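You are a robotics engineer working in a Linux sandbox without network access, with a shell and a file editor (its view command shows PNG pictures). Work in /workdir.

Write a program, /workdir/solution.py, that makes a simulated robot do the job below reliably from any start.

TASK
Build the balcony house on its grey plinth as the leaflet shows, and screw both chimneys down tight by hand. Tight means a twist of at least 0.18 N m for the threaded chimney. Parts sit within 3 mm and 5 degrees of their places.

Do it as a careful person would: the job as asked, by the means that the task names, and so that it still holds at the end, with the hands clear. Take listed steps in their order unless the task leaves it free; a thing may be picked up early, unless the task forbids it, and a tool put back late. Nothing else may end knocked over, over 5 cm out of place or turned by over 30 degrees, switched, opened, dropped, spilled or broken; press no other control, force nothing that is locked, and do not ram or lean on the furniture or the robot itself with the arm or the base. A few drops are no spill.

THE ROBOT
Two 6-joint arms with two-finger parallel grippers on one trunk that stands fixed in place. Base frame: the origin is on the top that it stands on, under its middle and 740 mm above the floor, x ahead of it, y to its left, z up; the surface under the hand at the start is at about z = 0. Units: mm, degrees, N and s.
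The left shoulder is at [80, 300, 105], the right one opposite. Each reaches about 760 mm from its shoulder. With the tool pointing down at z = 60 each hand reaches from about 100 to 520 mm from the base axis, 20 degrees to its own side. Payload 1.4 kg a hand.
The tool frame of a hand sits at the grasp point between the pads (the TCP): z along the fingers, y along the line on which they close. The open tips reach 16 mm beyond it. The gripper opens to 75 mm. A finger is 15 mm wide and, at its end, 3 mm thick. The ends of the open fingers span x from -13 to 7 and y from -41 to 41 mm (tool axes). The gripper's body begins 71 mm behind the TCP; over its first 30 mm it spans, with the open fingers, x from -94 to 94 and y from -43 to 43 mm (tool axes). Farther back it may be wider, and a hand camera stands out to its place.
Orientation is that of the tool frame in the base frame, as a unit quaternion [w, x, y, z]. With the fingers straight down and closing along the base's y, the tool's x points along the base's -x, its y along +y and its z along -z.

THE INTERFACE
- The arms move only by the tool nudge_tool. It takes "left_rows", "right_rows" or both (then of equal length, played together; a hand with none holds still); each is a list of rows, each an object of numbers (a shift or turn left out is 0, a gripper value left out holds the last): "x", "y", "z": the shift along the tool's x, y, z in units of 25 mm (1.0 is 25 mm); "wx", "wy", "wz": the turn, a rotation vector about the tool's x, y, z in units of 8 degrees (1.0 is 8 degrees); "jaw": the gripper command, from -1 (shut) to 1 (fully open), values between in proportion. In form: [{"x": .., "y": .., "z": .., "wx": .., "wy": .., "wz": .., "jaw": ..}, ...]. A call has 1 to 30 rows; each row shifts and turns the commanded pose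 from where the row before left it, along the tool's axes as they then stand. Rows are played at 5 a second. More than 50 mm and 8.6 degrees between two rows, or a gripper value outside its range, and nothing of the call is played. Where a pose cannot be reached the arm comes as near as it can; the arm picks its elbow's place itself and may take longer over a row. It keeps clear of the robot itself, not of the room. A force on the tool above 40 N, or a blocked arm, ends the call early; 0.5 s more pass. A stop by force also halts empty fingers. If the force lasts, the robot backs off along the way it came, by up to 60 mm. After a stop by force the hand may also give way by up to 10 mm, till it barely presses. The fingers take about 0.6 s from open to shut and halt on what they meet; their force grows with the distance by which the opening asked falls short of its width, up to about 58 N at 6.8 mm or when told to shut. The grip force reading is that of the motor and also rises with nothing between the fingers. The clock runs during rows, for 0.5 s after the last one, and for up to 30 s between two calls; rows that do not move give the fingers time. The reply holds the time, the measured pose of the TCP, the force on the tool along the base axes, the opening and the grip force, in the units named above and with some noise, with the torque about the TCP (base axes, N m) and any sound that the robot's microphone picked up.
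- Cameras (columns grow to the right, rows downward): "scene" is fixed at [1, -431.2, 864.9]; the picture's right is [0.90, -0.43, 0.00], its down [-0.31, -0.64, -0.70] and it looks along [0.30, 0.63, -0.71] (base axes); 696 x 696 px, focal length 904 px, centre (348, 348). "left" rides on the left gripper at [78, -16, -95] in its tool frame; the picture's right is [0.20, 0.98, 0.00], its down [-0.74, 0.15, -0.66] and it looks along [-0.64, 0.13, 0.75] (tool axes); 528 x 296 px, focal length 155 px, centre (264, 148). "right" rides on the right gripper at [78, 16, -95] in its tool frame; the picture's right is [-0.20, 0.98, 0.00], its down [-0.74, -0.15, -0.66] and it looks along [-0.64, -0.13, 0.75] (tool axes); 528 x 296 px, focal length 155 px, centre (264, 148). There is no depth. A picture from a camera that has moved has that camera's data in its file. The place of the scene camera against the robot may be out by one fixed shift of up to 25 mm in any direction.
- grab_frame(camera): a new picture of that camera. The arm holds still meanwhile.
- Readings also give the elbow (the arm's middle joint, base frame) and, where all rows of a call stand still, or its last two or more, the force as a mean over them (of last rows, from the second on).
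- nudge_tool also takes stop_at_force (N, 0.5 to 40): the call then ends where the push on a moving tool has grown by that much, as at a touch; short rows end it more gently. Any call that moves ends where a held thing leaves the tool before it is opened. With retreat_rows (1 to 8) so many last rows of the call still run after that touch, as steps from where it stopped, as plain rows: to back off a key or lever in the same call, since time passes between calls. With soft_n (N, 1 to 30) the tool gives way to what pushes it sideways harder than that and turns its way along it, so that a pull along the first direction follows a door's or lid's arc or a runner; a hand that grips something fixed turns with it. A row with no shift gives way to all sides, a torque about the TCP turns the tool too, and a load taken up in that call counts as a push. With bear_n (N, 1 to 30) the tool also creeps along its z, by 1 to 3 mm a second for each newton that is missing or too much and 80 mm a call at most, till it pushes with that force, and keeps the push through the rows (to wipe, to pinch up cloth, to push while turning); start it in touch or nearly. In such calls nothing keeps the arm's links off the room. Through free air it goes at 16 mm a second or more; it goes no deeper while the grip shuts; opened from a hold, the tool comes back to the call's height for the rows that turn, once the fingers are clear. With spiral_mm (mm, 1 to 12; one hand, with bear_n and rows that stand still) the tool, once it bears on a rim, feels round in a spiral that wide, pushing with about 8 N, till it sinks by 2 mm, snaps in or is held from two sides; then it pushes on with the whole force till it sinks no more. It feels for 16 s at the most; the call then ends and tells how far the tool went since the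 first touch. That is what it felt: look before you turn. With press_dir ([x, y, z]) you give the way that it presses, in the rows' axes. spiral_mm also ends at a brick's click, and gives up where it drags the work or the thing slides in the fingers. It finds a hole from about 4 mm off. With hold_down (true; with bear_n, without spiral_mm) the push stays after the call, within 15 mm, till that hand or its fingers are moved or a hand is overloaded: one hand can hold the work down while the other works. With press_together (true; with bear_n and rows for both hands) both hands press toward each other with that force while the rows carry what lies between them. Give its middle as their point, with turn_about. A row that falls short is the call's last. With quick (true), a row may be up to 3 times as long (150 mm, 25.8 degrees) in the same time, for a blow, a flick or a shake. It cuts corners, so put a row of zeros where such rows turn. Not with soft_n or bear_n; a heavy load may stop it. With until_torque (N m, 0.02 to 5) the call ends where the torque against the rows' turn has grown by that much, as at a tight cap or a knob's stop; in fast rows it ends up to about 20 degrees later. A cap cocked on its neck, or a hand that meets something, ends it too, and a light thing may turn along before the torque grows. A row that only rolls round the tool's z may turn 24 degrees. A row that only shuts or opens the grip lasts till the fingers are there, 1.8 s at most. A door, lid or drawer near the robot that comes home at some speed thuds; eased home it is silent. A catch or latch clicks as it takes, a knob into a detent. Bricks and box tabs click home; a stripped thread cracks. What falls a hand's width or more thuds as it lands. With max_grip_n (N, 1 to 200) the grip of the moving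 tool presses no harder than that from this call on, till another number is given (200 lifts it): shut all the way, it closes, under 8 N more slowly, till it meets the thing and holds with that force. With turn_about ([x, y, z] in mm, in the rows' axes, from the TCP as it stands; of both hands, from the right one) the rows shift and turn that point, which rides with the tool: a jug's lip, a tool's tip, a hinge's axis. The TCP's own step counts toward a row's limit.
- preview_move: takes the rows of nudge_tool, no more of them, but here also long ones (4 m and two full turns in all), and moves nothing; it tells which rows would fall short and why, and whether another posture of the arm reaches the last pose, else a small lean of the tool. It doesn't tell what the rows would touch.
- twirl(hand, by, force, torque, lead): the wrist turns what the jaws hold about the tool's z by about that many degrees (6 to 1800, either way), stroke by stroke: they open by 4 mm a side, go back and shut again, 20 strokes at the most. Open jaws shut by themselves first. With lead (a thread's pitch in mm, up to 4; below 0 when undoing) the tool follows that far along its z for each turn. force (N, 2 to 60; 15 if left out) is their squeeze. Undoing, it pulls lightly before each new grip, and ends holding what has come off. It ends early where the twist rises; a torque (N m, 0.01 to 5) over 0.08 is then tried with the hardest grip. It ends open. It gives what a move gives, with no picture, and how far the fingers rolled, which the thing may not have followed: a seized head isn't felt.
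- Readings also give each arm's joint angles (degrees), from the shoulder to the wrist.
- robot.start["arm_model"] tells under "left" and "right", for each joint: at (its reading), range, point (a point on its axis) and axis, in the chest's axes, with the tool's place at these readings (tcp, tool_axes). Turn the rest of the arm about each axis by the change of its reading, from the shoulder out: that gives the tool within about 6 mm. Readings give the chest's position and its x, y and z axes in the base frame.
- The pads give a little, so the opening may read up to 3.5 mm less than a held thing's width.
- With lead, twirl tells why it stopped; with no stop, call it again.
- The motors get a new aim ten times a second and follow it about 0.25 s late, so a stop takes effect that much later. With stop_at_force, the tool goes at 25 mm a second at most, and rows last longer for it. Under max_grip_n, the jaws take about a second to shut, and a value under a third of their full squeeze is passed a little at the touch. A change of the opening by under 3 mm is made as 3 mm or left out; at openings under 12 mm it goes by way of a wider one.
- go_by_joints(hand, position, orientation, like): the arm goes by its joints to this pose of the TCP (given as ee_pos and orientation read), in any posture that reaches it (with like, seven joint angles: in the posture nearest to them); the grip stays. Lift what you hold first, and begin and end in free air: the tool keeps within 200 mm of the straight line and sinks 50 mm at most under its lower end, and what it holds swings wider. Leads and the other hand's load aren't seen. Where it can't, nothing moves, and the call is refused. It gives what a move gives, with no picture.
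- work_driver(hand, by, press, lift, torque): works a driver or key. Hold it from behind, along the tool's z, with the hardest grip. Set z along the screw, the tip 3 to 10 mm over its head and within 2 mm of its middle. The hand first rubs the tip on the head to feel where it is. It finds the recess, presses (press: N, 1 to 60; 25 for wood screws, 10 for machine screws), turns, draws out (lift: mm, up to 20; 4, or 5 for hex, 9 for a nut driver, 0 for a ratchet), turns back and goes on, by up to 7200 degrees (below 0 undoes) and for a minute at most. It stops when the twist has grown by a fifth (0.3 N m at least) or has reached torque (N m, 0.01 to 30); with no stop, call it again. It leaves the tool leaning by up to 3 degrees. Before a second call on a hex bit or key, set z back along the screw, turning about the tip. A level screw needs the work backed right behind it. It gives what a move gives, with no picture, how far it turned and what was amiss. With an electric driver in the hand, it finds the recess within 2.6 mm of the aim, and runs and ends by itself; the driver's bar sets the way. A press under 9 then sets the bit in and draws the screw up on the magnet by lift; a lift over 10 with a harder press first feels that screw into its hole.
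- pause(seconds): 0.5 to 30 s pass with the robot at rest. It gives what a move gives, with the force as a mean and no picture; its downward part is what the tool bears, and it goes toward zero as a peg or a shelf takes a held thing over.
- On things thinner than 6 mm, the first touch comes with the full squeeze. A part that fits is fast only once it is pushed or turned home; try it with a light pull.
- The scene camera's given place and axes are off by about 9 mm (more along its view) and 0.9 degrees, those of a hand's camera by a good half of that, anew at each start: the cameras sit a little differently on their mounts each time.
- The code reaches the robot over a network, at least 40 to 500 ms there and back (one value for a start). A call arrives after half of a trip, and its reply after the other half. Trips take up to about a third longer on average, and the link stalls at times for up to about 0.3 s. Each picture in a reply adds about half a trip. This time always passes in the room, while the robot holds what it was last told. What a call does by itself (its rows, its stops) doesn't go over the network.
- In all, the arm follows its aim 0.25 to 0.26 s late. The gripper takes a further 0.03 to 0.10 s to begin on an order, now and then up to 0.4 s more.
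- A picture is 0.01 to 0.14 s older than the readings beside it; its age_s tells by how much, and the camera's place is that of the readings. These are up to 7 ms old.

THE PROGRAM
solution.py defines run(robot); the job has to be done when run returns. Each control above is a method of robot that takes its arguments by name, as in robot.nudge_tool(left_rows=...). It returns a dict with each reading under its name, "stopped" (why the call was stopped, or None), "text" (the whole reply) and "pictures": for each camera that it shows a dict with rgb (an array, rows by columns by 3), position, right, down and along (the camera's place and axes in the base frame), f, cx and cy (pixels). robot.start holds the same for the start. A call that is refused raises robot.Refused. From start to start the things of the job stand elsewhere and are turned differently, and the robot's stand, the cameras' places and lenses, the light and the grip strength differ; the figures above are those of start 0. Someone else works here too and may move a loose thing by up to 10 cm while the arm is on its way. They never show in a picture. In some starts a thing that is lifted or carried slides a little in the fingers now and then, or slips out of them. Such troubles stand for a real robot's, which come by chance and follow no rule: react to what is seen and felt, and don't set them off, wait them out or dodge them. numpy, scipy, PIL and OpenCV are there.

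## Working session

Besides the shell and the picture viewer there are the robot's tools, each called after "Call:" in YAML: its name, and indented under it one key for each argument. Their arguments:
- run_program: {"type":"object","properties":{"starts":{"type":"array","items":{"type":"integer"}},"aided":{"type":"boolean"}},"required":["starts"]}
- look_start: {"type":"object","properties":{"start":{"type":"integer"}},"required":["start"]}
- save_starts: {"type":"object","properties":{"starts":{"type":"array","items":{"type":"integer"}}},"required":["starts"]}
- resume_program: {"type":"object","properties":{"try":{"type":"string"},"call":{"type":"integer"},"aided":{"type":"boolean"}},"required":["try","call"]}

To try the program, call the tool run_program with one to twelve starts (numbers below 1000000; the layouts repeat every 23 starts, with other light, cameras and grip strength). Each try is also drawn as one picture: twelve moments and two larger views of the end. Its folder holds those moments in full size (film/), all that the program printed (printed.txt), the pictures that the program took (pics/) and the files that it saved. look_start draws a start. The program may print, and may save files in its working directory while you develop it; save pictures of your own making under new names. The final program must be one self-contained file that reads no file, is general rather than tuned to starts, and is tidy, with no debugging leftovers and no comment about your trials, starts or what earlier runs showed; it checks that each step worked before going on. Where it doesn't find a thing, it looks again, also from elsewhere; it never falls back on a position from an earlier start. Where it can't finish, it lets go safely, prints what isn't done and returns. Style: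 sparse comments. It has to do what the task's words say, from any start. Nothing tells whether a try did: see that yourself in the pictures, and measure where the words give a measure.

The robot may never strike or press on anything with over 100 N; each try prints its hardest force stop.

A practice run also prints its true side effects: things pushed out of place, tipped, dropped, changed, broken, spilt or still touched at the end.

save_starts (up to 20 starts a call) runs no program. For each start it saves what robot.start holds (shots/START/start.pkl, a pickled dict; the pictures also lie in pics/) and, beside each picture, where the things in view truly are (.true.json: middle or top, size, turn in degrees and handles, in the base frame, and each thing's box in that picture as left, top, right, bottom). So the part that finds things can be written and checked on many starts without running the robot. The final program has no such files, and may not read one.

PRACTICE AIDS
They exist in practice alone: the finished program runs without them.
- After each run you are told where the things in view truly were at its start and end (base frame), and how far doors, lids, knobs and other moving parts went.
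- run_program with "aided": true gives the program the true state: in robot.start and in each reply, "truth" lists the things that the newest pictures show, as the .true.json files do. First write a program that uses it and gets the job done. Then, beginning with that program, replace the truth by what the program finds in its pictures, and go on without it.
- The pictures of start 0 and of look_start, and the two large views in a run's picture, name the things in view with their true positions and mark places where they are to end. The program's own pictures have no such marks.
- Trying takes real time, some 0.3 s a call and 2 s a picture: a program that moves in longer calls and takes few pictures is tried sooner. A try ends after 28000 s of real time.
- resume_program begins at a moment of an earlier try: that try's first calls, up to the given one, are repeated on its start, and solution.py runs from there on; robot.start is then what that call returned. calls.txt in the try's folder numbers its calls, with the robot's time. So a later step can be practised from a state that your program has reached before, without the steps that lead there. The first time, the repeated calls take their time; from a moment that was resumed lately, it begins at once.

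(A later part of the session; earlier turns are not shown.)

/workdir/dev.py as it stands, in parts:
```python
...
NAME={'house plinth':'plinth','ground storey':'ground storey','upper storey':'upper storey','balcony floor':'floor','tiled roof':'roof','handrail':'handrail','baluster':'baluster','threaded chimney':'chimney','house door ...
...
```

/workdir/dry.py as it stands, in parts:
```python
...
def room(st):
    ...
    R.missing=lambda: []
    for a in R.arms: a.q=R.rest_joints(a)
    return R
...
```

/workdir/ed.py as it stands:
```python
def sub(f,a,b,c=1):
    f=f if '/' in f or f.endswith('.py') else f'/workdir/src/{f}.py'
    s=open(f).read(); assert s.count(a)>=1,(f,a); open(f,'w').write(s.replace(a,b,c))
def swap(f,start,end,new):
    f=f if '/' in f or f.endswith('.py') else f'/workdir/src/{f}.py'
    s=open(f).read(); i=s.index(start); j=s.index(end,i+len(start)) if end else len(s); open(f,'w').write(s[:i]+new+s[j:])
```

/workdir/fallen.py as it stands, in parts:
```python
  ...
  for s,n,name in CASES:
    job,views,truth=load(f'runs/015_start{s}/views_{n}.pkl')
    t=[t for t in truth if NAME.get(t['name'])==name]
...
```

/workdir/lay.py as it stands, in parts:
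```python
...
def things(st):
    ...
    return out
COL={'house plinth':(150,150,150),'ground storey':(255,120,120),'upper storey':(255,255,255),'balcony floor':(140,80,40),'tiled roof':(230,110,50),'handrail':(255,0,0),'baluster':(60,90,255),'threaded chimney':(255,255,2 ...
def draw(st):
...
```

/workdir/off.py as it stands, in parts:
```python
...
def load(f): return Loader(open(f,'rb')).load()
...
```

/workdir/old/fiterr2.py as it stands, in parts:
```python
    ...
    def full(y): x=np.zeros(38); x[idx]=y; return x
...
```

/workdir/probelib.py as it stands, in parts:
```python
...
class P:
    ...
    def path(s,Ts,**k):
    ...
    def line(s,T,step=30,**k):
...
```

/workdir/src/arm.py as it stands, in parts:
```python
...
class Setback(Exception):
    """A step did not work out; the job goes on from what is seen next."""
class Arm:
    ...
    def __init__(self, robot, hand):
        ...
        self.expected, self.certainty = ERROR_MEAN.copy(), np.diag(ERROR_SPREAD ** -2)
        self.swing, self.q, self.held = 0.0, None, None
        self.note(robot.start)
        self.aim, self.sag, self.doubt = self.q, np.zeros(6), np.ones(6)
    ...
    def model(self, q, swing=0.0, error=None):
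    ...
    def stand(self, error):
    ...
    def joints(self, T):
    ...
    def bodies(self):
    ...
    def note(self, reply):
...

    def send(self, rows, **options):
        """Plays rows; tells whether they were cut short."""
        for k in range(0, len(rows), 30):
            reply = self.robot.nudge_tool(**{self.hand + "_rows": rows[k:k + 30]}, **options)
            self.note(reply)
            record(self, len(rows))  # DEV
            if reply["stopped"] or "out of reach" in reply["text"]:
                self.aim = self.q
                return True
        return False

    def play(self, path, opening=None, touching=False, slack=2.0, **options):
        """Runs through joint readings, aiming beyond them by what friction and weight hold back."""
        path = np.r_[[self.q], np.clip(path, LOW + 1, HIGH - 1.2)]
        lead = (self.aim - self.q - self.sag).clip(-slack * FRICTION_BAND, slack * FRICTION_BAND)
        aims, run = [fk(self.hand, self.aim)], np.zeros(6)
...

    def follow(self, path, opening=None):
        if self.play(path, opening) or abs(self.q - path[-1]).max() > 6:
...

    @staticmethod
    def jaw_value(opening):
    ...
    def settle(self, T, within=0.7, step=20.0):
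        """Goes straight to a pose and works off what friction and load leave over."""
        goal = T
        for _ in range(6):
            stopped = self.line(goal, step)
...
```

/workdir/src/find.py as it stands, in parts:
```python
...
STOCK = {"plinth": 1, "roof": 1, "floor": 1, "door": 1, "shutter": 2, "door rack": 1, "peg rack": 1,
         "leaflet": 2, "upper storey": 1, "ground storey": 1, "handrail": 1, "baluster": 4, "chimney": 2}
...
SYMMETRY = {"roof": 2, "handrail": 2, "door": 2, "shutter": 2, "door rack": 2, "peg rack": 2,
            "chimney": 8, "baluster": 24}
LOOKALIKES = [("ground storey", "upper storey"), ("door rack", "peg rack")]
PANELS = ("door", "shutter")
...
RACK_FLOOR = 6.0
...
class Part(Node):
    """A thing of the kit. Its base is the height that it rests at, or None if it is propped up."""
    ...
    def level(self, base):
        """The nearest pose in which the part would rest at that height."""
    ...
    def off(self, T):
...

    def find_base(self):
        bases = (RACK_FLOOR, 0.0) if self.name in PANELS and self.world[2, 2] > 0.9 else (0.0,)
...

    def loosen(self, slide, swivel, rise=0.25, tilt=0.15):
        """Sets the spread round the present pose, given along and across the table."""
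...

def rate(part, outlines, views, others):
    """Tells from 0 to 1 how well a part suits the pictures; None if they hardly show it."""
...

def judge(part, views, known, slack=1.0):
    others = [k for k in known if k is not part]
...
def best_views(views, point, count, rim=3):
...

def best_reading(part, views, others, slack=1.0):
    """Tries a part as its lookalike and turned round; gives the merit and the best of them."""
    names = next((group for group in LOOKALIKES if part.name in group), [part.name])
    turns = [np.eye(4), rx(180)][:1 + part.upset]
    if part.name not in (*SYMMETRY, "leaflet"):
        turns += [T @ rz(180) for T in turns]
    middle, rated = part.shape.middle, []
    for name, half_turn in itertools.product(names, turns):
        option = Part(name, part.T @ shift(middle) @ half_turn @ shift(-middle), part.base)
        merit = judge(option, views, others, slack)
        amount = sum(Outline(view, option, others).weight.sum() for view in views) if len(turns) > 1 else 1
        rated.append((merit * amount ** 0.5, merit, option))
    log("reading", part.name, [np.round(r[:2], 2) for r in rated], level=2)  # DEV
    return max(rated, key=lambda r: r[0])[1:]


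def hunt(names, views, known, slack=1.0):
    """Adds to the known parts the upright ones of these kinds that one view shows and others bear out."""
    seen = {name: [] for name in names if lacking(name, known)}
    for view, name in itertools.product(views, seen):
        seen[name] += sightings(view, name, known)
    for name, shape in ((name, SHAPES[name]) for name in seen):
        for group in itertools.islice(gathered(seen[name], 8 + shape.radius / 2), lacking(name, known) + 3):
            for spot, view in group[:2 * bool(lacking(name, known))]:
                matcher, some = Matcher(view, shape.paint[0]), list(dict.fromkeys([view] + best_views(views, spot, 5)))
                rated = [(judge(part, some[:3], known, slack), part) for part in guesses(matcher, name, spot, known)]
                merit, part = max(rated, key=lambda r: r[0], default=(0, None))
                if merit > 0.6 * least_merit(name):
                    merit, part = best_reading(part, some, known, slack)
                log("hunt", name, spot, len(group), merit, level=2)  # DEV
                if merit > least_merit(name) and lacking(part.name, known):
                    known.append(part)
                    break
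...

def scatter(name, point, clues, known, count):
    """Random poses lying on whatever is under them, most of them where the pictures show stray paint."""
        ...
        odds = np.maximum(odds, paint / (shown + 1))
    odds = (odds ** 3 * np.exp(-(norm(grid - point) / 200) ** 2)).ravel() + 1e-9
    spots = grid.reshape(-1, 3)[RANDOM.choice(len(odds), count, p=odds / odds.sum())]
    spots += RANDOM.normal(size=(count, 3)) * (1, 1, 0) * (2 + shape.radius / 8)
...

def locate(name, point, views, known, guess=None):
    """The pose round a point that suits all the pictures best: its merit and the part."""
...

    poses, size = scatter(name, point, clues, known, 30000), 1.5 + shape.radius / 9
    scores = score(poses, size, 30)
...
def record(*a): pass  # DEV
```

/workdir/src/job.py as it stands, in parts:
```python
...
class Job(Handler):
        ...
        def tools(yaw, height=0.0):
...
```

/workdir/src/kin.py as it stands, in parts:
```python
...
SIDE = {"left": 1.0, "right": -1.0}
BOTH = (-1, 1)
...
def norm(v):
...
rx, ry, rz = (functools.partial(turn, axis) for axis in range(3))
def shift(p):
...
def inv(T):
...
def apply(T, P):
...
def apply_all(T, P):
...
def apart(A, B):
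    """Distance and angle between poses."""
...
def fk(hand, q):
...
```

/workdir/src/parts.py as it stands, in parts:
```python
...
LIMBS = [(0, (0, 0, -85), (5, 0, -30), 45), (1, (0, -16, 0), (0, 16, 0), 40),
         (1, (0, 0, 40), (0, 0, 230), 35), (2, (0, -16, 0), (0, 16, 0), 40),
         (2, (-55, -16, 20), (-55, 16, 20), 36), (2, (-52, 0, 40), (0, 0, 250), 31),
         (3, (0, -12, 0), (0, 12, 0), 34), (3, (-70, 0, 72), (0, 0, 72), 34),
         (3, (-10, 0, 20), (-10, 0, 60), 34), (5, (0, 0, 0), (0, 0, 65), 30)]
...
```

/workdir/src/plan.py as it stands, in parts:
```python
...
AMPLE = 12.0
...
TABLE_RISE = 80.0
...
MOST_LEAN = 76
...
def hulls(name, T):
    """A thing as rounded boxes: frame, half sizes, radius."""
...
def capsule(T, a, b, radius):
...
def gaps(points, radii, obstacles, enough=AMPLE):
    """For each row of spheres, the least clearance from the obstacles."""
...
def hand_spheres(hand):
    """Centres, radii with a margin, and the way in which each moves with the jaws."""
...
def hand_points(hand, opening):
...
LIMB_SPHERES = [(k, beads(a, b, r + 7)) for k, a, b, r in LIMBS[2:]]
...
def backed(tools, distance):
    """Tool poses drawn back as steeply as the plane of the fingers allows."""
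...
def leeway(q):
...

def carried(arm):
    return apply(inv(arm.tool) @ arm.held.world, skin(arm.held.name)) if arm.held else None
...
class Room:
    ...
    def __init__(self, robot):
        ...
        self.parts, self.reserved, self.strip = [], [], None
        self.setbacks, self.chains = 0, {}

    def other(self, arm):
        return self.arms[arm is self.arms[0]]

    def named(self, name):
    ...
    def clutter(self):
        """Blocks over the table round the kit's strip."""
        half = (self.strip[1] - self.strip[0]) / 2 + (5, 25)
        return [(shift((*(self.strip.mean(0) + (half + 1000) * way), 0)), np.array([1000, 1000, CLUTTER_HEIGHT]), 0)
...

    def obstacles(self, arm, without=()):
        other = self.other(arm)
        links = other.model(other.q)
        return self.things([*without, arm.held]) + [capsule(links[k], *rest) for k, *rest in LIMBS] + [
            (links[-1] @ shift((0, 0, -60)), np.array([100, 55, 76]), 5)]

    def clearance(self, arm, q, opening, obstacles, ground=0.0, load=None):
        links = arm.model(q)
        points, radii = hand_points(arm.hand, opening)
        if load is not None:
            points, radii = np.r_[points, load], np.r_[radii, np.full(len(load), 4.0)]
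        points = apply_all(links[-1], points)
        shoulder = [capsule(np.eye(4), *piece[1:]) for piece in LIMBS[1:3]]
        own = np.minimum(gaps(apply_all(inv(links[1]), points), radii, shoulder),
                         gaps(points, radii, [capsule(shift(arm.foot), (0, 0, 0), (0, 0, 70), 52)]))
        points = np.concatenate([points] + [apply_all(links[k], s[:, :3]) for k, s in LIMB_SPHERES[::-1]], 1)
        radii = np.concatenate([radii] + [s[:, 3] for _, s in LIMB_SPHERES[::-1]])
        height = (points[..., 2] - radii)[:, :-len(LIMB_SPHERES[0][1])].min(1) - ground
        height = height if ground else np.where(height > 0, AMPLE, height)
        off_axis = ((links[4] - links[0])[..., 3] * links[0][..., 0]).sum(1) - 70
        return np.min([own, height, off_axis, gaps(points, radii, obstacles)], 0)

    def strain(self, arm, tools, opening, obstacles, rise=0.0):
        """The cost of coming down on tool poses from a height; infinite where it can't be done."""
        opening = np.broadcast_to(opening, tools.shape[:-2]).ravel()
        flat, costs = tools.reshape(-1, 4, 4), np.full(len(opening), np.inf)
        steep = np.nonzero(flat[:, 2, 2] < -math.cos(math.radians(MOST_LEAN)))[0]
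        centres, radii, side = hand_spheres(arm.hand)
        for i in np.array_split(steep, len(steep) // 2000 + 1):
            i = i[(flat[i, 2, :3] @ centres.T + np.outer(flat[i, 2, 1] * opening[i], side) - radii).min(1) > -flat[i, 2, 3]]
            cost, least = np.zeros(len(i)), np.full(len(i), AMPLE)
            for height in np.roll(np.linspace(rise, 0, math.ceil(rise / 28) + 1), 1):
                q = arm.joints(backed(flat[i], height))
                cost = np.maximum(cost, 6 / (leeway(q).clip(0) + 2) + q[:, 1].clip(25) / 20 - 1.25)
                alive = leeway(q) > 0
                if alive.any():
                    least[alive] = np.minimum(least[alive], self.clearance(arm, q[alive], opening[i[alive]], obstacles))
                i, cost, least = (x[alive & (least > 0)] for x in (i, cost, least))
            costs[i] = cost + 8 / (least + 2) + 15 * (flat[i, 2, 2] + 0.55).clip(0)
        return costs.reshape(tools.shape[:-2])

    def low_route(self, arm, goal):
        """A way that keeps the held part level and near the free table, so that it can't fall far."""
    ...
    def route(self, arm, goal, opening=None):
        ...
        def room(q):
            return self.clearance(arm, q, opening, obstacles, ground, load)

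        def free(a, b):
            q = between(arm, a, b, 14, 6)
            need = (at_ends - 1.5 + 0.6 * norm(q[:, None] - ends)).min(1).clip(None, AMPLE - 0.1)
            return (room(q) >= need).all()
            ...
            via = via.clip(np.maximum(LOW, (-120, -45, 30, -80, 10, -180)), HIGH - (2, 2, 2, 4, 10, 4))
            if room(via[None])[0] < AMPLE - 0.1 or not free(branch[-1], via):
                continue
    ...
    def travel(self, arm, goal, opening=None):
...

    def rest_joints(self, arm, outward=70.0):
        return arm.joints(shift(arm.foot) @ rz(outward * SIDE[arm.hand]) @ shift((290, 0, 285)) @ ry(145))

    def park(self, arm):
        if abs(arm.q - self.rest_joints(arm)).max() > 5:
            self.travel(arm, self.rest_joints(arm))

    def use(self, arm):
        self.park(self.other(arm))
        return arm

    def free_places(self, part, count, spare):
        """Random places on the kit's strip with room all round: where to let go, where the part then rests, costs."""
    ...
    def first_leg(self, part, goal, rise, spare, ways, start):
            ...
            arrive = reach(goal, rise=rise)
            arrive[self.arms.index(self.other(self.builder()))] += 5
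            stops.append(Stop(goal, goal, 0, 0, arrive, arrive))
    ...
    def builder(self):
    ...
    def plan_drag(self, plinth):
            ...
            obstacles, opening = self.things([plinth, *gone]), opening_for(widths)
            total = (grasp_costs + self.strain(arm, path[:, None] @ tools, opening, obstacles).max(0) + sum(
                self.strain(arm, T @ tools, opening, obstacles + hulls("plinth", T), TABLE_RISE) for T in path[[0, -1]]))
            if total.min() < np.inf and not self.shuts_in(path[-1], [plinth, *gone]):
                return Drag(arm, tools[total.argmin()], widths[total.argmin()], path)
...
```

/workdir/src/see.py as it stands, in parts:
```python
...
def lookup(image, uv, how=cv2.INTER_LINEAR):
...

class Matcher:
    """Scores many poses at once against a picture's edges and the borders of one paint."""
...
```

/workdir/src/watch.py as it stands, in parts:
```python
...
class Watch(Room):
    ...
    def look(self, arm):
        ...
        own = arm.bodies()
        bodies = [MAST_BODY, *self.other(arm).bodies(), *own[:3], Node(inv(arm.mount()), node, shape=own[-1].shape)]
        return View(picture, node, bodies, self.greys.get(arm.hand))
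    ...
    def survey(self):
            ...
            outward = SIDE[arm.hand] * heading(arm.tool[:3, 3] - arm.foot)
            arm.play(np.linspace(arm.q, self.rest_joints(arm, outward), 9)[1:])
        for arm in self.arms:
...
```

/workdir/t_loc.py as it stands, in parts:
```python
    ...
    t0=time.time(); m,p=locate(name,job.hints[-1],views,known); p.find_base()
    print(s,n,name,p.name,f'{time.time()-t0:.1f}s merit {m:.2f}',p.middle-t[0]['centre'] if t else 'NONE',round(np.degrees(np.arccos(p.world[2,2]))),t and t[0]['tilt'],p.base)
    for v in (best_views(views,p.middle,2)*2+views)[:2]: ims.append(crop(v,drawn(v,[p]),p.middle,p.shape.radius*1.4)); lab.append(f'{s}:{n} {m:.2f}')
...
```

```bash
cd /workdir
cat > t_duel.py <<'E'
exec(open('off.py').read())
import glob
def log(*a,level=1): pass
def duel(options, views, others):
    lead = count = 0
    for view in views:
        uv = view.project(apply(options[0].world, options[0].shape.corners)).clip(0, view.size)
        uv = lattice(*(np.arange(a, b, 1.5) for a, b in zip(uv.min(0), uv.max(0)))).reshape(-1, 2)
        if not len(uv): continue
        a, b = (cast(view.eye, view.rays(uv), [part, *others, *view.robot_bodies])[1] for part in options)
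        differ = np.nonzero(a != b)[0]
        odds = np.log(view.paints(lookup(view.rgb, uv[differ])) + 0.05)
        k = np.arange(len(differ))
        lead += (odds[a[differ], k] - odds[b[differ], k]).sum(); count += len(differ)
    return lead / (count + 30), count
CASES=[]
for f in sorted(glob.glob('runs/01[78]*/views_*.pkl')):
    d,n=f.split('/')[1],int(f.split('_')[-1][:-4])
    for l in open(f'runs/{d}/log.txt'):
        m=re.match(rf'\[{n} \S+ \S+\] located ([a-z ]+) ([\d.]+) \[([^\]]*)\]',l)
        if m and float(m[2])>0.5 and not (d=='018_start1' and n>190): CASES.append((f,m[1],np.array(m[3].split(),float)))
CASES+=[(f'runs/015_start{s}/views_{n}.pkl',name,None) for s,n,name in [(1,109,'upper storey'),(1,268,'upper storey'),(3,122,'ground storey'),(3,130,'ground storey'),(8,220,'upper storey'),(8,277,'upper storey'),(16,115,'ground storey'),(7,264,'floor'),(19,838,'chimney'),(21,760,'chimney'),(5,515,'baluster')]]
OUT=[]
for f,name,point in CASES:
    job,views,truth=load(f)
    if point is None:
        for p in job.parts: p.base=0
        t=[t for t in truth if NAME.get(t['name'])==name and t.get('tilt')]
        if not t: continue
        point=np.array(t[0]['centre'],float)
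    t=min([t for t in truth if NAME.get(t['name'])==name] or [dict(centre=(0,0,0))],key=lambda t:norm(point-t['centre']))
    known=[p for p in job.parts if p.name!=name or STOCK[name]>1 and norm(p.middle-point)>30]
    views=best_views(views,point,7)
    m,p=locate(name,point,views,known)
    OUT.append((f,name,p.T,t))
    turns=[np.eye(4),ry(180)]+([] if name in SYMMETRY else [rz(180),rx(180)])
    c=p.shape.middle; R=[]
    for T in turns:
        o=Part(name,p.T@shift(c)@T@shift(-c),None); mm=judge(o,views,known); R.append((mm*sum(Outline(v,o,known).weight.sum() for v in views)**0.5,mm,o))
    R.sort(key=lambda r:-r[0]); t0=time.time()
    print(f[5:-4].replace('start','').replace('/views',''),name[:3],'tilt',round(np.degrees(np.arccos(R[0][2].world[2,2]))),'true',t.get('tilt',0),'err',(R[0][2].middle-t['centre']).round(),'ratio',round(R[1][0]/R[0][0],2),'merit',round(R[0][1],2),round(R[1][1],2),'duel',np.round(duel([R[0][2],R[1][2]],views,known),2),f'{time.time()-t0:.1f}s',flush=True)
pickle.dump(OUT,open('loc_cases.pkl','wb'))
E
timeout 550 python t_duel.py 2>&1 | sed 's/  */ /g'
```

```text
017_2_180 doo tilt 91 true 90 err [-10. 0. 1.] ratio 0.78 merit 0.79 0.62 duel [ 1.56 1469. ] 0.0s
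017_2_189 bal tilt 89 true 90 err [-10. 0. -1.] ratio 0.75 merit 0.59 0.44 duel [ 0.29 175. ] 0.0s
017_4_70 bal tilt 89 true 90 err [6. 1. 1.] ratio 0.76 merit 0.67 0.51 duel [ 0.08 74. ] 0.0s
018_1_186 gro tilt 0 true 0 err [-11. -1. -0.] ratio 0.82 merit 0.72 0.52 duel [ 1.96 3460. ] 0.3s
018_1_66 bal tilt 2 true 0 err [-17. -8. 0.] ratio 0.97 merit 0.7 0.65 duel [ 0.05 15. ] 0.0s
018_11_236 doo tilt 90 true 90 err [ 4. -1. -1.] ratio 0.78 merit 0.68 0.54 duel [ 1.44 1297. ] 0.0s
018_16_1054 shu tilt 91 true 90 err [-1. -1. 2.] ratio 0.81 merit 0.65 0.54 duel [ 1.35 553. ] 0.0s
018_16_217 flo tilt 0 true 0 err [-0. -1. -1.] ratio 0.57 merit 0.83 0.53 duel [ 1.4 2026. ] 0.2s
018_16_364 upp tilt 180 true 0 err [-1. -1. -0.] ratio 0.98 merit 0.72 0.76 duel [ -1.46 1395. ] 0.2s
018_16_881 shu tilt 90 true 90 err [ 0. -1. 1.] ratio 0.78 merit 0.74 0.57 duel [ 1.77 735. ] 0.0s
018_18_243 upp tilt 86 true 86 err [ 6. -4. -1.] ratio 0.88 merit 0.78 0.71 duel [ 1.75 850. ] 0.1s
018_18_254 han tilt 178 true 0 err [ 7. -5. -3.] ratio 1.0 merit 0.77 0.77 duel [-0.07 1. ] 0.1s
018_18_370 shu tilt 90 true 90 err [ 3. -2. 0.] ratio 0.79 merit 0.66 0.53 duel [ 1.91 819. ] 0.0s
018_18_380 bal tilt 90 true 90 err [ 3. -2. 0.] ratio 0.69 merit 0.61 0.42 duel [ 0.33 232. ] 0.0s
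018_19_149 gro tilt 3 true 3 err [2. 1. 0.] ratio 0.77 merit 0.57 0.4 duel [ 1.92 5269. ] 0.5s
018_19_257 flo tilt 0 true 0 err [2. 2. 0.] ratio 0.5 merit 0.73 0.33 duel [ 1.83 3570. ] 0.3s
018_19_424 shu tilt 0 true 0 err [2. 3. 0.] ratio 0.94 merit 0.67 0.68 duel [ 1.2 1214. ] 0.3s
018_19_525 bal tilt 1 true 0 err [2. 2. 0.] ratio 0.67 merit 0.76 0.49 duel [ 0.11 143. ] 0.0s
018_19_583 bal tilt 89 true 90 err [ 3. 2. -0.] ratio 0.79 merit 0.72 0.56 duel [ 0.28 58. ] 0.0s
018_19_866 chi tilt 180 true 180 err [1. 2. 1.] ratio 0.91 merit 0.54 0.45 duel [ 0.14 258. ] 0.0s
018_21_224 flo tilt 166 true 166 err [ 2. -0. -1.] ratio 0.75 merit 0.77 0.61 duel [ 2.15 2749. ] 0.3s
018_22_271 flo tilt 171 true 171 err [-2. -4. -0.] ratio 0.87 merit 0.76 0.68 duel [ 1.27 907. ] 0.3s
018_22_287 chi tilt 0 true 0 err [-2. -4. 1.] ratio 0.53 merit 0.68 0.37 duel [ 1.11 310. ] 0.0s
018_3_1586 shu tilt 90 true 90 err [-12. -3. 0.] ratio 0.81 merit 0.59 0.48 duel [ 1.79 775. ] 0.0s
018_3_314 upp tilt 180 true 0 err [-10. -6. -0.] ratio 0.97 merit 0.69 0.73 duel [ -1.27 1517. ] 0.2s
018_3_361 upp tilt 179 true 0 err [-12. -2. 0.] ratio 0.95 merit 0.64 0.67 duel [ -1. 1564.] 0.2s
018_3_942 shu tilt 91 true 90 err [-10. -5. 0.] ratio 0.78 merit 0.86 0.66 duel [ 2.13 948. ] 0.0s
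018_4_575 bal tilt 89 true 90 err [ 5. -1. -0.] ratio 0.77 merit 0.56 0.43 duel [ 0.26 156. ] 0.0s
018_4_71 bal tilt 91 true 90 err [6. 1. 0.] ratio 0.74 merit 0.64 0.47 duel [ 0.16 115. ] 0.0s
018_5_172 gro tilt 0 true 0 err [-4. -1. -1.] ratio 0.83 merit 0.81 0.61 duel [ 2. 2381.] 0.2s
018_5_579 han tilt 180 true 0 err [-3. -1. -2.] ratio 1.0 merit 0.75 0.75 duel [-0.01 2. ] 0.1s
018_5_811 chi tilt 0 true 0 err [-4. -1. 0.] ratio 0.53 merit 0.88 0.49 duel [ 1.15 202. ] 0.0s
018_5_847 chi tilt 1 true 0 err [-4. -1. 0.] ratio 0.53 merit 0.8 0.44 duel [ 1.14 276. ] 0.0s
018_7_499 roo tilt 0 true 0 err [-6. 2. -0.] ratio 0.22 merit 0.8 0.19 duel [ 2.36 8477. ] 0.2s
Traceback (most recent call last):
 File "/workdir/t_duel.py", line 25, in <module>
 job,views,truth=load(f)
 ~~~~^^^
 File "<string>", line 9, in load
TypeError: Leg.__new__() missing 1 required positional argument: 'final'
```

```bash
cd /workdir && cp -r src old/src_018b && cat > /tmp/e.py <<'E'
from ed import *
# ---- arm
sub('arm','''        self.swing, self.q, self.held = 0.0, None, None
''','''        self.swing, self.q, self.held, self.other, self.balks = 0.0, None, None, None, []
''')
swap('arm','    def send(self','    def play(','''    def send(self, rows, **options):
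        """Plays rows; tells whether they were cut short. A stop ends both arms' aims where they stand."""
        for k in range(0, len(rows), 30):
            reply = self.robot.nudge_tool(**{self.hand + "_rows": rows[k:k + 30]}, **options)
            self.note(reply)
            record(self, len(rows))  # DEV
            if reply["stopped"]:
                self.other.note(reply)
                self.other.aim = self.other.q
            if reply["stopped"] or "out of reach" in reply["text"]:
                self.aim = self.q
                return True
        return False

''')
swap('arm','    def follow(self','    @staticmethod','''    def balk(self, goal):
        self.balks.append(goal)
        raise Setback(f"the {self.hand} arm was held up")

    def follow(self, path, opening=None):
        if self.play(path, opening) or abs(self.q - path[-1]).max() > 6:
            self.balk(path[-1])
        distance, angle = apart(*fk(self.hand, np.array([self.q, path[-1]])))
        if distance > 16 or angle > 3:
            log("aim reset", distance, angle)  # DEV
            self.aim = self.aim + self.q - path[-1]

''')
swap('arm','        goal = T\n        for _ in range(6)',None,'''        goal, beyond = T, np.zeros(3)
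        for again in range(6):
            stopped = self.line(shift(beyond) @ goal, step)
            miss = (T - self.tool)[:3, 3]
            miss[2] -= miss[2].clip(-1.5, 1.5)
            askew = apart(self.tool, T)[1] > 0.6 + within / 2
            if stopped or norm(miss) > 14 or norm(miss * (1, 1, 0.7)) < within and not askew:
                break
            goal = T if askew else shift(miss) @ self.tool
            beyond = (beyond + 0.6 * miss * (abs(miss) > 2.5) * bool(again)).clip(-4, (4, 4, 8))
        if stopped or norm(miss) > 5:
            self.balk(self.joints(T))
''')
# ---- plan
sub('plan','''        self.setbacks, self.chains = 0, {}

    def other(self, arm):
        return self.arms[arm is self.arms[0]]
''','''        self.setbacks, self.chains = 0, {}
        self.arms[0].other, self.arms[1].other = self.arms[::-1]
''')
sub('plan','''        """Blocks over the table round the kit's strip."""
''','''        """Blocks over the table round the kit's strip, where other things may stand."""
''')
swap('plan','    def obstacles(self','    def low_route(','''    def obstacles(self, arm, without=()):
        return self.things([*without, arm.held]) + arm_hulls(arm.other, arm.other.q)

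    def clearances(self, arm, q, opening, obstacles, ground=0.0, load=None):
        """For each posture, the room left to the arm itself, the ground, the first joint's axis and the obstacles."""
        links = arm.model(q)
        points, radii = hand_points(arm.hand, opening)
        shy = radii + 8 + 20 * (hand_spheres(arm.hand)[0][:, 0] > 70)
        if load is not None:
            points, radii, shy = np.r_[points, load], *(np.r_[r, np.full(len(load), 4.0)] for r in (radii, shy))
        points = apply_all(links[-1], points)
        shoulder = [capsule(np.eye(4), *piece[1:]) for piece in LIMBS[1:3]]
        own = np.minimum(gaps(apply_all(inv(links[1]), points), shy, shoulder),
                         gaps(points, shy, [capsule(shift(arm.foot), (0, 0, 0), (0, 0, 70), 45),
                                            capsule(shift(arm.foot), (0, 0, 65), (0, 0, 70), 60)]))
        points = np.concatenate([points] + [apply_all(links[k], s[:, :3]) for k, s in LIMB_SPHERES[::-1]], 1)
        radii = np.concatenate([radii] + [s[:, 3] for _, s in LIMB_SPHERES[::-1]])
        height = (points[..., 2] - radii)[:, :-len(LIMB_SPHERES[0][1])].min(1) - ground
        height = height if ground else np.where(height > 0, AMPLE, height)
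        off_axis = ((links[4] - links[0])[..., 3] * links[0][..., 0]).sum(1) - 70
        return np.array([own, height, off_axis, gaps(points, radii, obstacles)])

    def clearance(self, *args):
        return self.clearances(*args).min(0)

    def strain(self, arm, tools, opening, obstacles, rise=0.0):
        """The cost of coming down on tool poses from a height; infinite where it can't be done."""
        opening = np.broadcast_to(opening, tools.shape[:-2]).ravel()
        flat, costs = tools.reshape(-1, 4, 4), np.full(len(opening), np.inf)
        steep = np.nonzero(flat[:, 2, 2] < -math.cos(math.radians(MOST_LEAN)))[0]
        centres, radii, side = hand_spheres(arm.hand)
        obstacles, bulky = obstacles + arm_hulls(arm.other, rest_joints(arm.other)), centres[:, 2] < -70
        for i in np.array_split(steep, len(steep) // 2000 + 1):
            i = i[(flat[i, 2, :3] @ centres.T + np.outer(flat[i, 2, 1] * opening[i], side) - radii).min(1) > -flat[i, 2, 3]]
            cost, least = np.zeros(len(i)), np.full(len(i), AMPLE)
            for height in np.roll(np.linspace(rise, 0, math.ceil(rise / 28) + 1), 1):
                q = arm.joints(backed(flat[i], height))
                cost = np.maximum(cost, 6 / (leeway(q).clip(0) + 2) + q[:, 1].clip(25) / 20 - 1.25
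                                  + sum(9 * (abs(q - balk).max(1) < 10) for balk in arm.balks))
                alive = leeway(q) > 0
                if alive.any():
                    least[alive] = np.minimum(least[alive], self.clearance(arm, q[alive], opening[i[alive]], obstacles))
                i, cost, least = (x[alive & (least > 0)] for x in (i, cost, least))
            if len(i):
                among_clutter = -gaps(apply_all(flat[i], centres[bulky]), radii[bulky], self.clutter(), 0)
                costs[i] = cost + 8 / (least + 2) + 15 * (flat[i, 2, 2] + 0.55).clip(0) + 0.7 * among_clutter
        return costs.reshape(tools.shape[:-2])

''')
sub('plan','''def carried(arm):''','''def rest_joints(arm, outward=70.0):
    return arm.joints(shift(arm.foot) @ rz(outward * SIDE[arm.hand]) @ shift((290, 0, 285)) @ ry(145))


def arm_hulls(arm, q):
    """An arm with the wide berth that the other one has to give it."""
    links = arm.model(q)
    return [capsule(links[k], a, b, radius + 14) for k, a, b, radius in LIMBS] + [
        (links[-1] @ shift((0, 0, -60)), np.array([100, 55, 76]), 19)]


def carried(arm):''')
swap('plan','    def rest_joints(self','    def free_places(','''    def park(self, arm):
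        if abs(arm.q - rest_joints(arm)).max() > 5:
            self.travel(arm, rest_joints(arm))

    def use(self, arm):
        self.park(arm.other)
        return arm

''')
sub('plan','''            return self.clearance(arm, q, opening, obstacles, ground, load)
''','''            return self.clearances(arm, q, opening, obstacles, ground, load)
''')
sub('plan','''(at_ends - 1.5 + 0.6 * norm(q[:, None] - ends)).min(1)''','''(at_ends[:, None] - 1.5 + 0.6 * norm(q[:, None] - ends)).min(2)''')
sub('plan','room(via[None])[0] < AMPLE','room(via[None]).min() < AMPLE')
sub('plan','arrive[self.arms.index(self.other(self.builder()))] += 5','arrive[self.arms.index(self.builder().other)] += 10')
sub('plan','''            total = (grasp_costs + self.strain(arm, path[:, None] @ tools, opening, obstacles).max(0) + sum(
                self.strain(arm, T @ tools, opening, obstacles + hulls("plinth", T), TABLE_RISE) for T in path[[0, -1]]))
''','''            total = grasp_costs + np.max([
                self.strain(arm, T @ tools, opening, obstacles + hulls("plinth", T), TABLE_RISE * (k in (0, len(path) - 1)))
                for k, T in enumerate(path)], 0)
''')
sub('watch','self.other(arm).bodies()','arm.other.bodies()')
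sub('watch','self.rest_joints(arm, outward)','rest_joints(arm, outward)')
# ---- find
swap('find','def rate(part','def judge(','''def rate(part, outlines, views, others, benefit=0.15):
    """Tells from 0 to 1 how well a part suits the pictures; None if they hardly show it."""
    edges, amount = agreement(outlines, part)
    if amount < 3 + part.shape.radius / 5:
        return None
    colour = colour_agreement(views, part, [k for k in others if k is not part])
    part.dbg = edges, colour, amount  # DEV
    return edges * min(1.0, benefit + colour)


''')
swap('find','def best_reading(','def hunt(','''def best_reading(part, views, others, slack=1.0):
    """Tries a part as its lookalike and turned round; gives the merit and the best of them."""
    names = next((group for group in LOOKALIKES if part.name in group), [part.name])
    turns = [np.eye(4), rx(180)][:1 + part.upset]
    if part.name == "handrail":  # alike on both sides
        turns = turns[-1:] if part.world[2, 2] < 0 else turns[:1]
    if part.name not in (*SYMMETRY, "leaflet"):
        turns += [T @ rz(180) for T in turns]
    middle, rated = part.shape.middle, []
    for name, half_turn in itertools.product(names, turns):
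        option = Part(name, part.T @ shift(middle) @ half_turn @ shift(-middle), part.base)
        merit = judge(option, views, others, slack)
        amount = sum(Outline(view, option, others).weight.sum() for view in views) if len(turns) > 1 else 1
        rated.append((merit * amount ** 0.5, merit, option))
    log("reading", part.name, [np.round(r[:2], 2) for r in rated], level=2)  # DEV
    first, second = (sorted(rated, key=lambda r: -r[0]) * 2)[:2]
    close = first is not second and second[0] > 0.75 * first[0]
    upset = close and second[0] > first[0] * math.exp(0.15 * paint_lead(views, first[2], second[2], others))
    return (second if upset else first)[1:]


def at_rest(merit, part, views, others):
    """Takes a part as lying flat on the table or standing in its rack, if that suits the pictures as well."""
    for base in (RACK_FLOOR, 0.0) if part.name in PANELS and part.world[2, 2] > 0.9 else (0.0,):
        flat = Part(part.name, part.level(base), base)
        gap = part.off(flat.T)
        if gap < 2 or gap < 9 and judge(flat, views, others) > 0.92 * merit:
            return flat
    return part


''')
swap('find','    def find_base(self','    def loosen(','')
sub('see','''class Matcher:''','''def paint_lead(views, a, b, others):
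    """How much better the first of two bodies suits the pixels where they would look different."""
    leads = [np.zeros(30)]
    for view in views:
        uv = view.project(apply(a.world, a.shape.corners)).clip(0, view.size)
        uv = lattice(*(np.arange(low, high + 1, 1.5) for low, high in zip(uv.min(0), uv.max(0)))).reshape(-1, 2)
        paints = np.array([cast(view.eye, view.rays(uv), [body, *others, *view.robot_bodies])[1] for body in (a, b)])
        odds = np.log(view.paints(lookup(view.rgb, uv))[paints, np.arange(len(uv))] + 0.05)
        leads.append((odds[0] - odds[1])[paints[0] != paints[1]])
    return np.concatenate(leads).mean()


class Matcher:''')
sub('find','def scatter(name, point, clues, known, count):','def scatter(name, point, clues, known, duds, count=30000):')
sub('find','''    odds = (odds ** 3 * np.exp(-(norm(grid - point) / 200) ** 2)).ravel() + 1e-9
''','''    odds = odds * (abs(grid[..., :2] - (310, 0)) < (370, 850)).all(2)
    for dud in duds:
        odds = odds * (norm(grid - dud * (1, 1, 0)) > 10 + shape.radius / 2)
    odds = (odds ** 3 * np.exp(-(norm(grid - point) / 200) ** 2)).ravel() + 1e-9
''')
sub('find','def locate(name, point, views, known, guess=None):','def locate(name, point, views, known, duds=(), guess=None):')
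sub('find','scatter(name, point, clues, known, 30000)','scatter(name, point, clues, known, duds)')
E
python /tmp/e.py && sed -i 's/R.rest_joints(/rest_joints(/g' dry.py dry2.py && sed -n '60,200p' dry.py && cat dry2.py | head -50
```

```text
def do(R,s,out,p=None):
    pl=R.named('plinth')[0]; goal=R.named(s.host)[0].world@shift(s.seat); p=p or min([p for p in R.loose() if p.name==s.name],key=lambda p:norm(p.middle-goal[:3,3]))
    for k in range(8):
        leg=R.next_leg(p,raised(goal,s.release),s.entry-s.release+OVER); out.append(move(R,leg,s.entry-s.release+OVER))
        if leg.final: p.parent=pl; p.T=inv(pl.world)@goal; return
    raise Setback('cycle')
if __name__=='__main__':
  for st in eval(sys.argv[1]):
    R=room(st); t=time.time(); out=[]
    try:
        site(R,out)
        for s in STEPS:
            if any(p.name==s.name for p in R.loose()): do(R,s,out)
    except Setback as e: out.append('!!!! '+str(e))
    print(st,f'{time.time()-t:.0f}s rows {R.rows} rt {R.tt:.1f} n{len(out)} low{np.mean(np.array(R.hs)<45):.2f}',' '.join(out),flush=True)
from dry import *
rng=np.random.default_rng(int(sys.argv[2]))
only=sys.argv[3:] 
for st in eval(sys.argv[1]):
    R=room(st); out=[]
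    try: site(R,out)
    except Setback as e: print(st,'site',e); continue
    pl=R.named('plinth')[0]; seen=set()
    for s in STEPS:
        c=[p for p in R.loose() if p.name==s.name]
        if not c: continue
        p=c[0]; goal=R.named(s.host)[0].world@shift(s.seat)
        if (not only or s.name in only) and (only or s.name not in seen or rng.random()<0.2):
            seen.add(s.name)
            while True:
                k=rng.integers(0 if s.name not in PANELS+('baluster',) else 1,len(rests(s.name)))
                if s.name=='floor' and k==1: continue
                T=rz(rng.uniform(0,360))@rests(s.name)[k]@rng.choice(twins(s.name)); w=rng.random()**2
                T=shift((goal[:3,3]*(1-w)+p.middle*w+rng.normal(size=3)*60-apply(T,p.shape.middle))*(1,1,0))@T
                if gaps(apply(T,skin(s.name))[None],0,R.things([p])+[capsule(shift(a.foot),(0,0,0),(0,0,70),52) for a in R.arms])[0]>1 and all(gaps(apply(o.world,skin(o.name))[None],0,hulls(s.name,T))[0]>0 for o in R.parts if o is not p): break
            p.T=T; p.base=0.0; out=[]; t=time.time(); im=draw(R,f'{st} {s.name} {k}')
            try: do(R,s,out,p)
            except Setback as e:
                import traceback; out.append('!!!! '+str(e)+str([f.name for f in traceback.extract_tb(e.__traceback__)][-3:])); cv2.imwrite(f'v/dry_{st}_{s.name[:3]}.png',im[...,::-1])
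                for a in R.arms: a.held=None; go(R,a,[rest_joints(a)])
            print(st,s.name[:4],k,f'{time.time()-t:.0f}s',' '.join(out),flush=True)
        p.parent=pl; p.T=inv(pl.world)@goal
```

```bash
cd /workdir && ls && wc -l src/*.py && cat cfg.json
```

```text
__pycache__
an2.py
an5.py
an8.py
build.py
cfg.json
col.npz
data6.py
dev.py
dry.py
dry2.py
ed.py
exp1.py
fallen.py
fr.pkl
lastpics.py
lay.py
lg.sh
lint.py
mv.py
off.py
old
par.json
pics
probe4.py
probe5.py
probe6.py
probe7.py
probe8.py
probelib.py
resume.txt
runs
shots
slips.py
solution.py
src
start0
t1.py
t2.py
t3.py
t4.py
t5.py
t_duel.py
t_find.py
t_loc.py
t_search.py
t_site.py
v
vw.py
   151 src/arm.py
   341 src/find.py
   455 src/job.py
   158 src/kin.py
    81 src/parts.py
   527 src/plan.py
   305 src/see.py
   125 src/solid.py
   287 src/watch.py
  2430 total
{"clock": 2700, "inject": {"19": ["gro", "shu", "bal", "chi"], "21": ["flo", "upp", "han", "roo"], "11": ["doo", "bal", "bal", "roo", "chi"], "18": ["gro", "upp", "shu", "han"], "22": ["flo", "shu", "bal", "han", "chi"]}, "noscrew": ["11", "18", "22", "21"]}# Notes (dev)
Screwing (run 014): pitch 1 mm, ~1470 deg to seat, then torque_z reading rises 0.0064 Nm/deg (running 0.04+-0.025, sticking noise 0.07); house turns at 0.45; no crack at 0.46. 90 deg strokes at lean 42 feasible (+-60). Sim ~1.9 s real per sim s with whole house.
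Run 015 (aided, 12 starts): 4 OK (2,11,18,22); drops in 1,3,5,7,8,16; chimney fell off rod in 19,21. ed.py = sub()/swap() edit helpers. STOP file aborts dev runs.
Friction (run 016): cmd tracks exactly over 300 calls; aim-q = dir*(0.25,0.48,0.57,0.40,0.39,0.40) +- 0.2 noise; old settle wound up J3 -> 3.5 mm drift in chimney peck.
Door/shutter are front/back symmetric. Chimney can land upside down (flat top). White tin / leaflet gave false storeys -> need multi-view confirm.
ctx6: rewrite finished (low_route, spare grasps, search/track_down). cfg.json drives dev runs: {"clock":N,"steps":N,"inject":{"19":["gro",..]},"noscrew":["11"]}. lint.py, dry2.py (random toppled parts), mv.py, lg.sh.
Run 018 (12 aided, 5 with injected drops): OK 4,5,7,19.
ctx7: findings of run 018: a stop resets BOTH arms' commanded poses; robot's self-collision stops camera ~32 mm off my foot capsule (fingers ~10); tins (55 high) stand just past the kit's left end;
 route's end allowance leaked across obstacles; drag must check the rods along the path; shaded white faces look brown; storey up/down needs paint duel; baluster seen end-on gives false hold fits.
```

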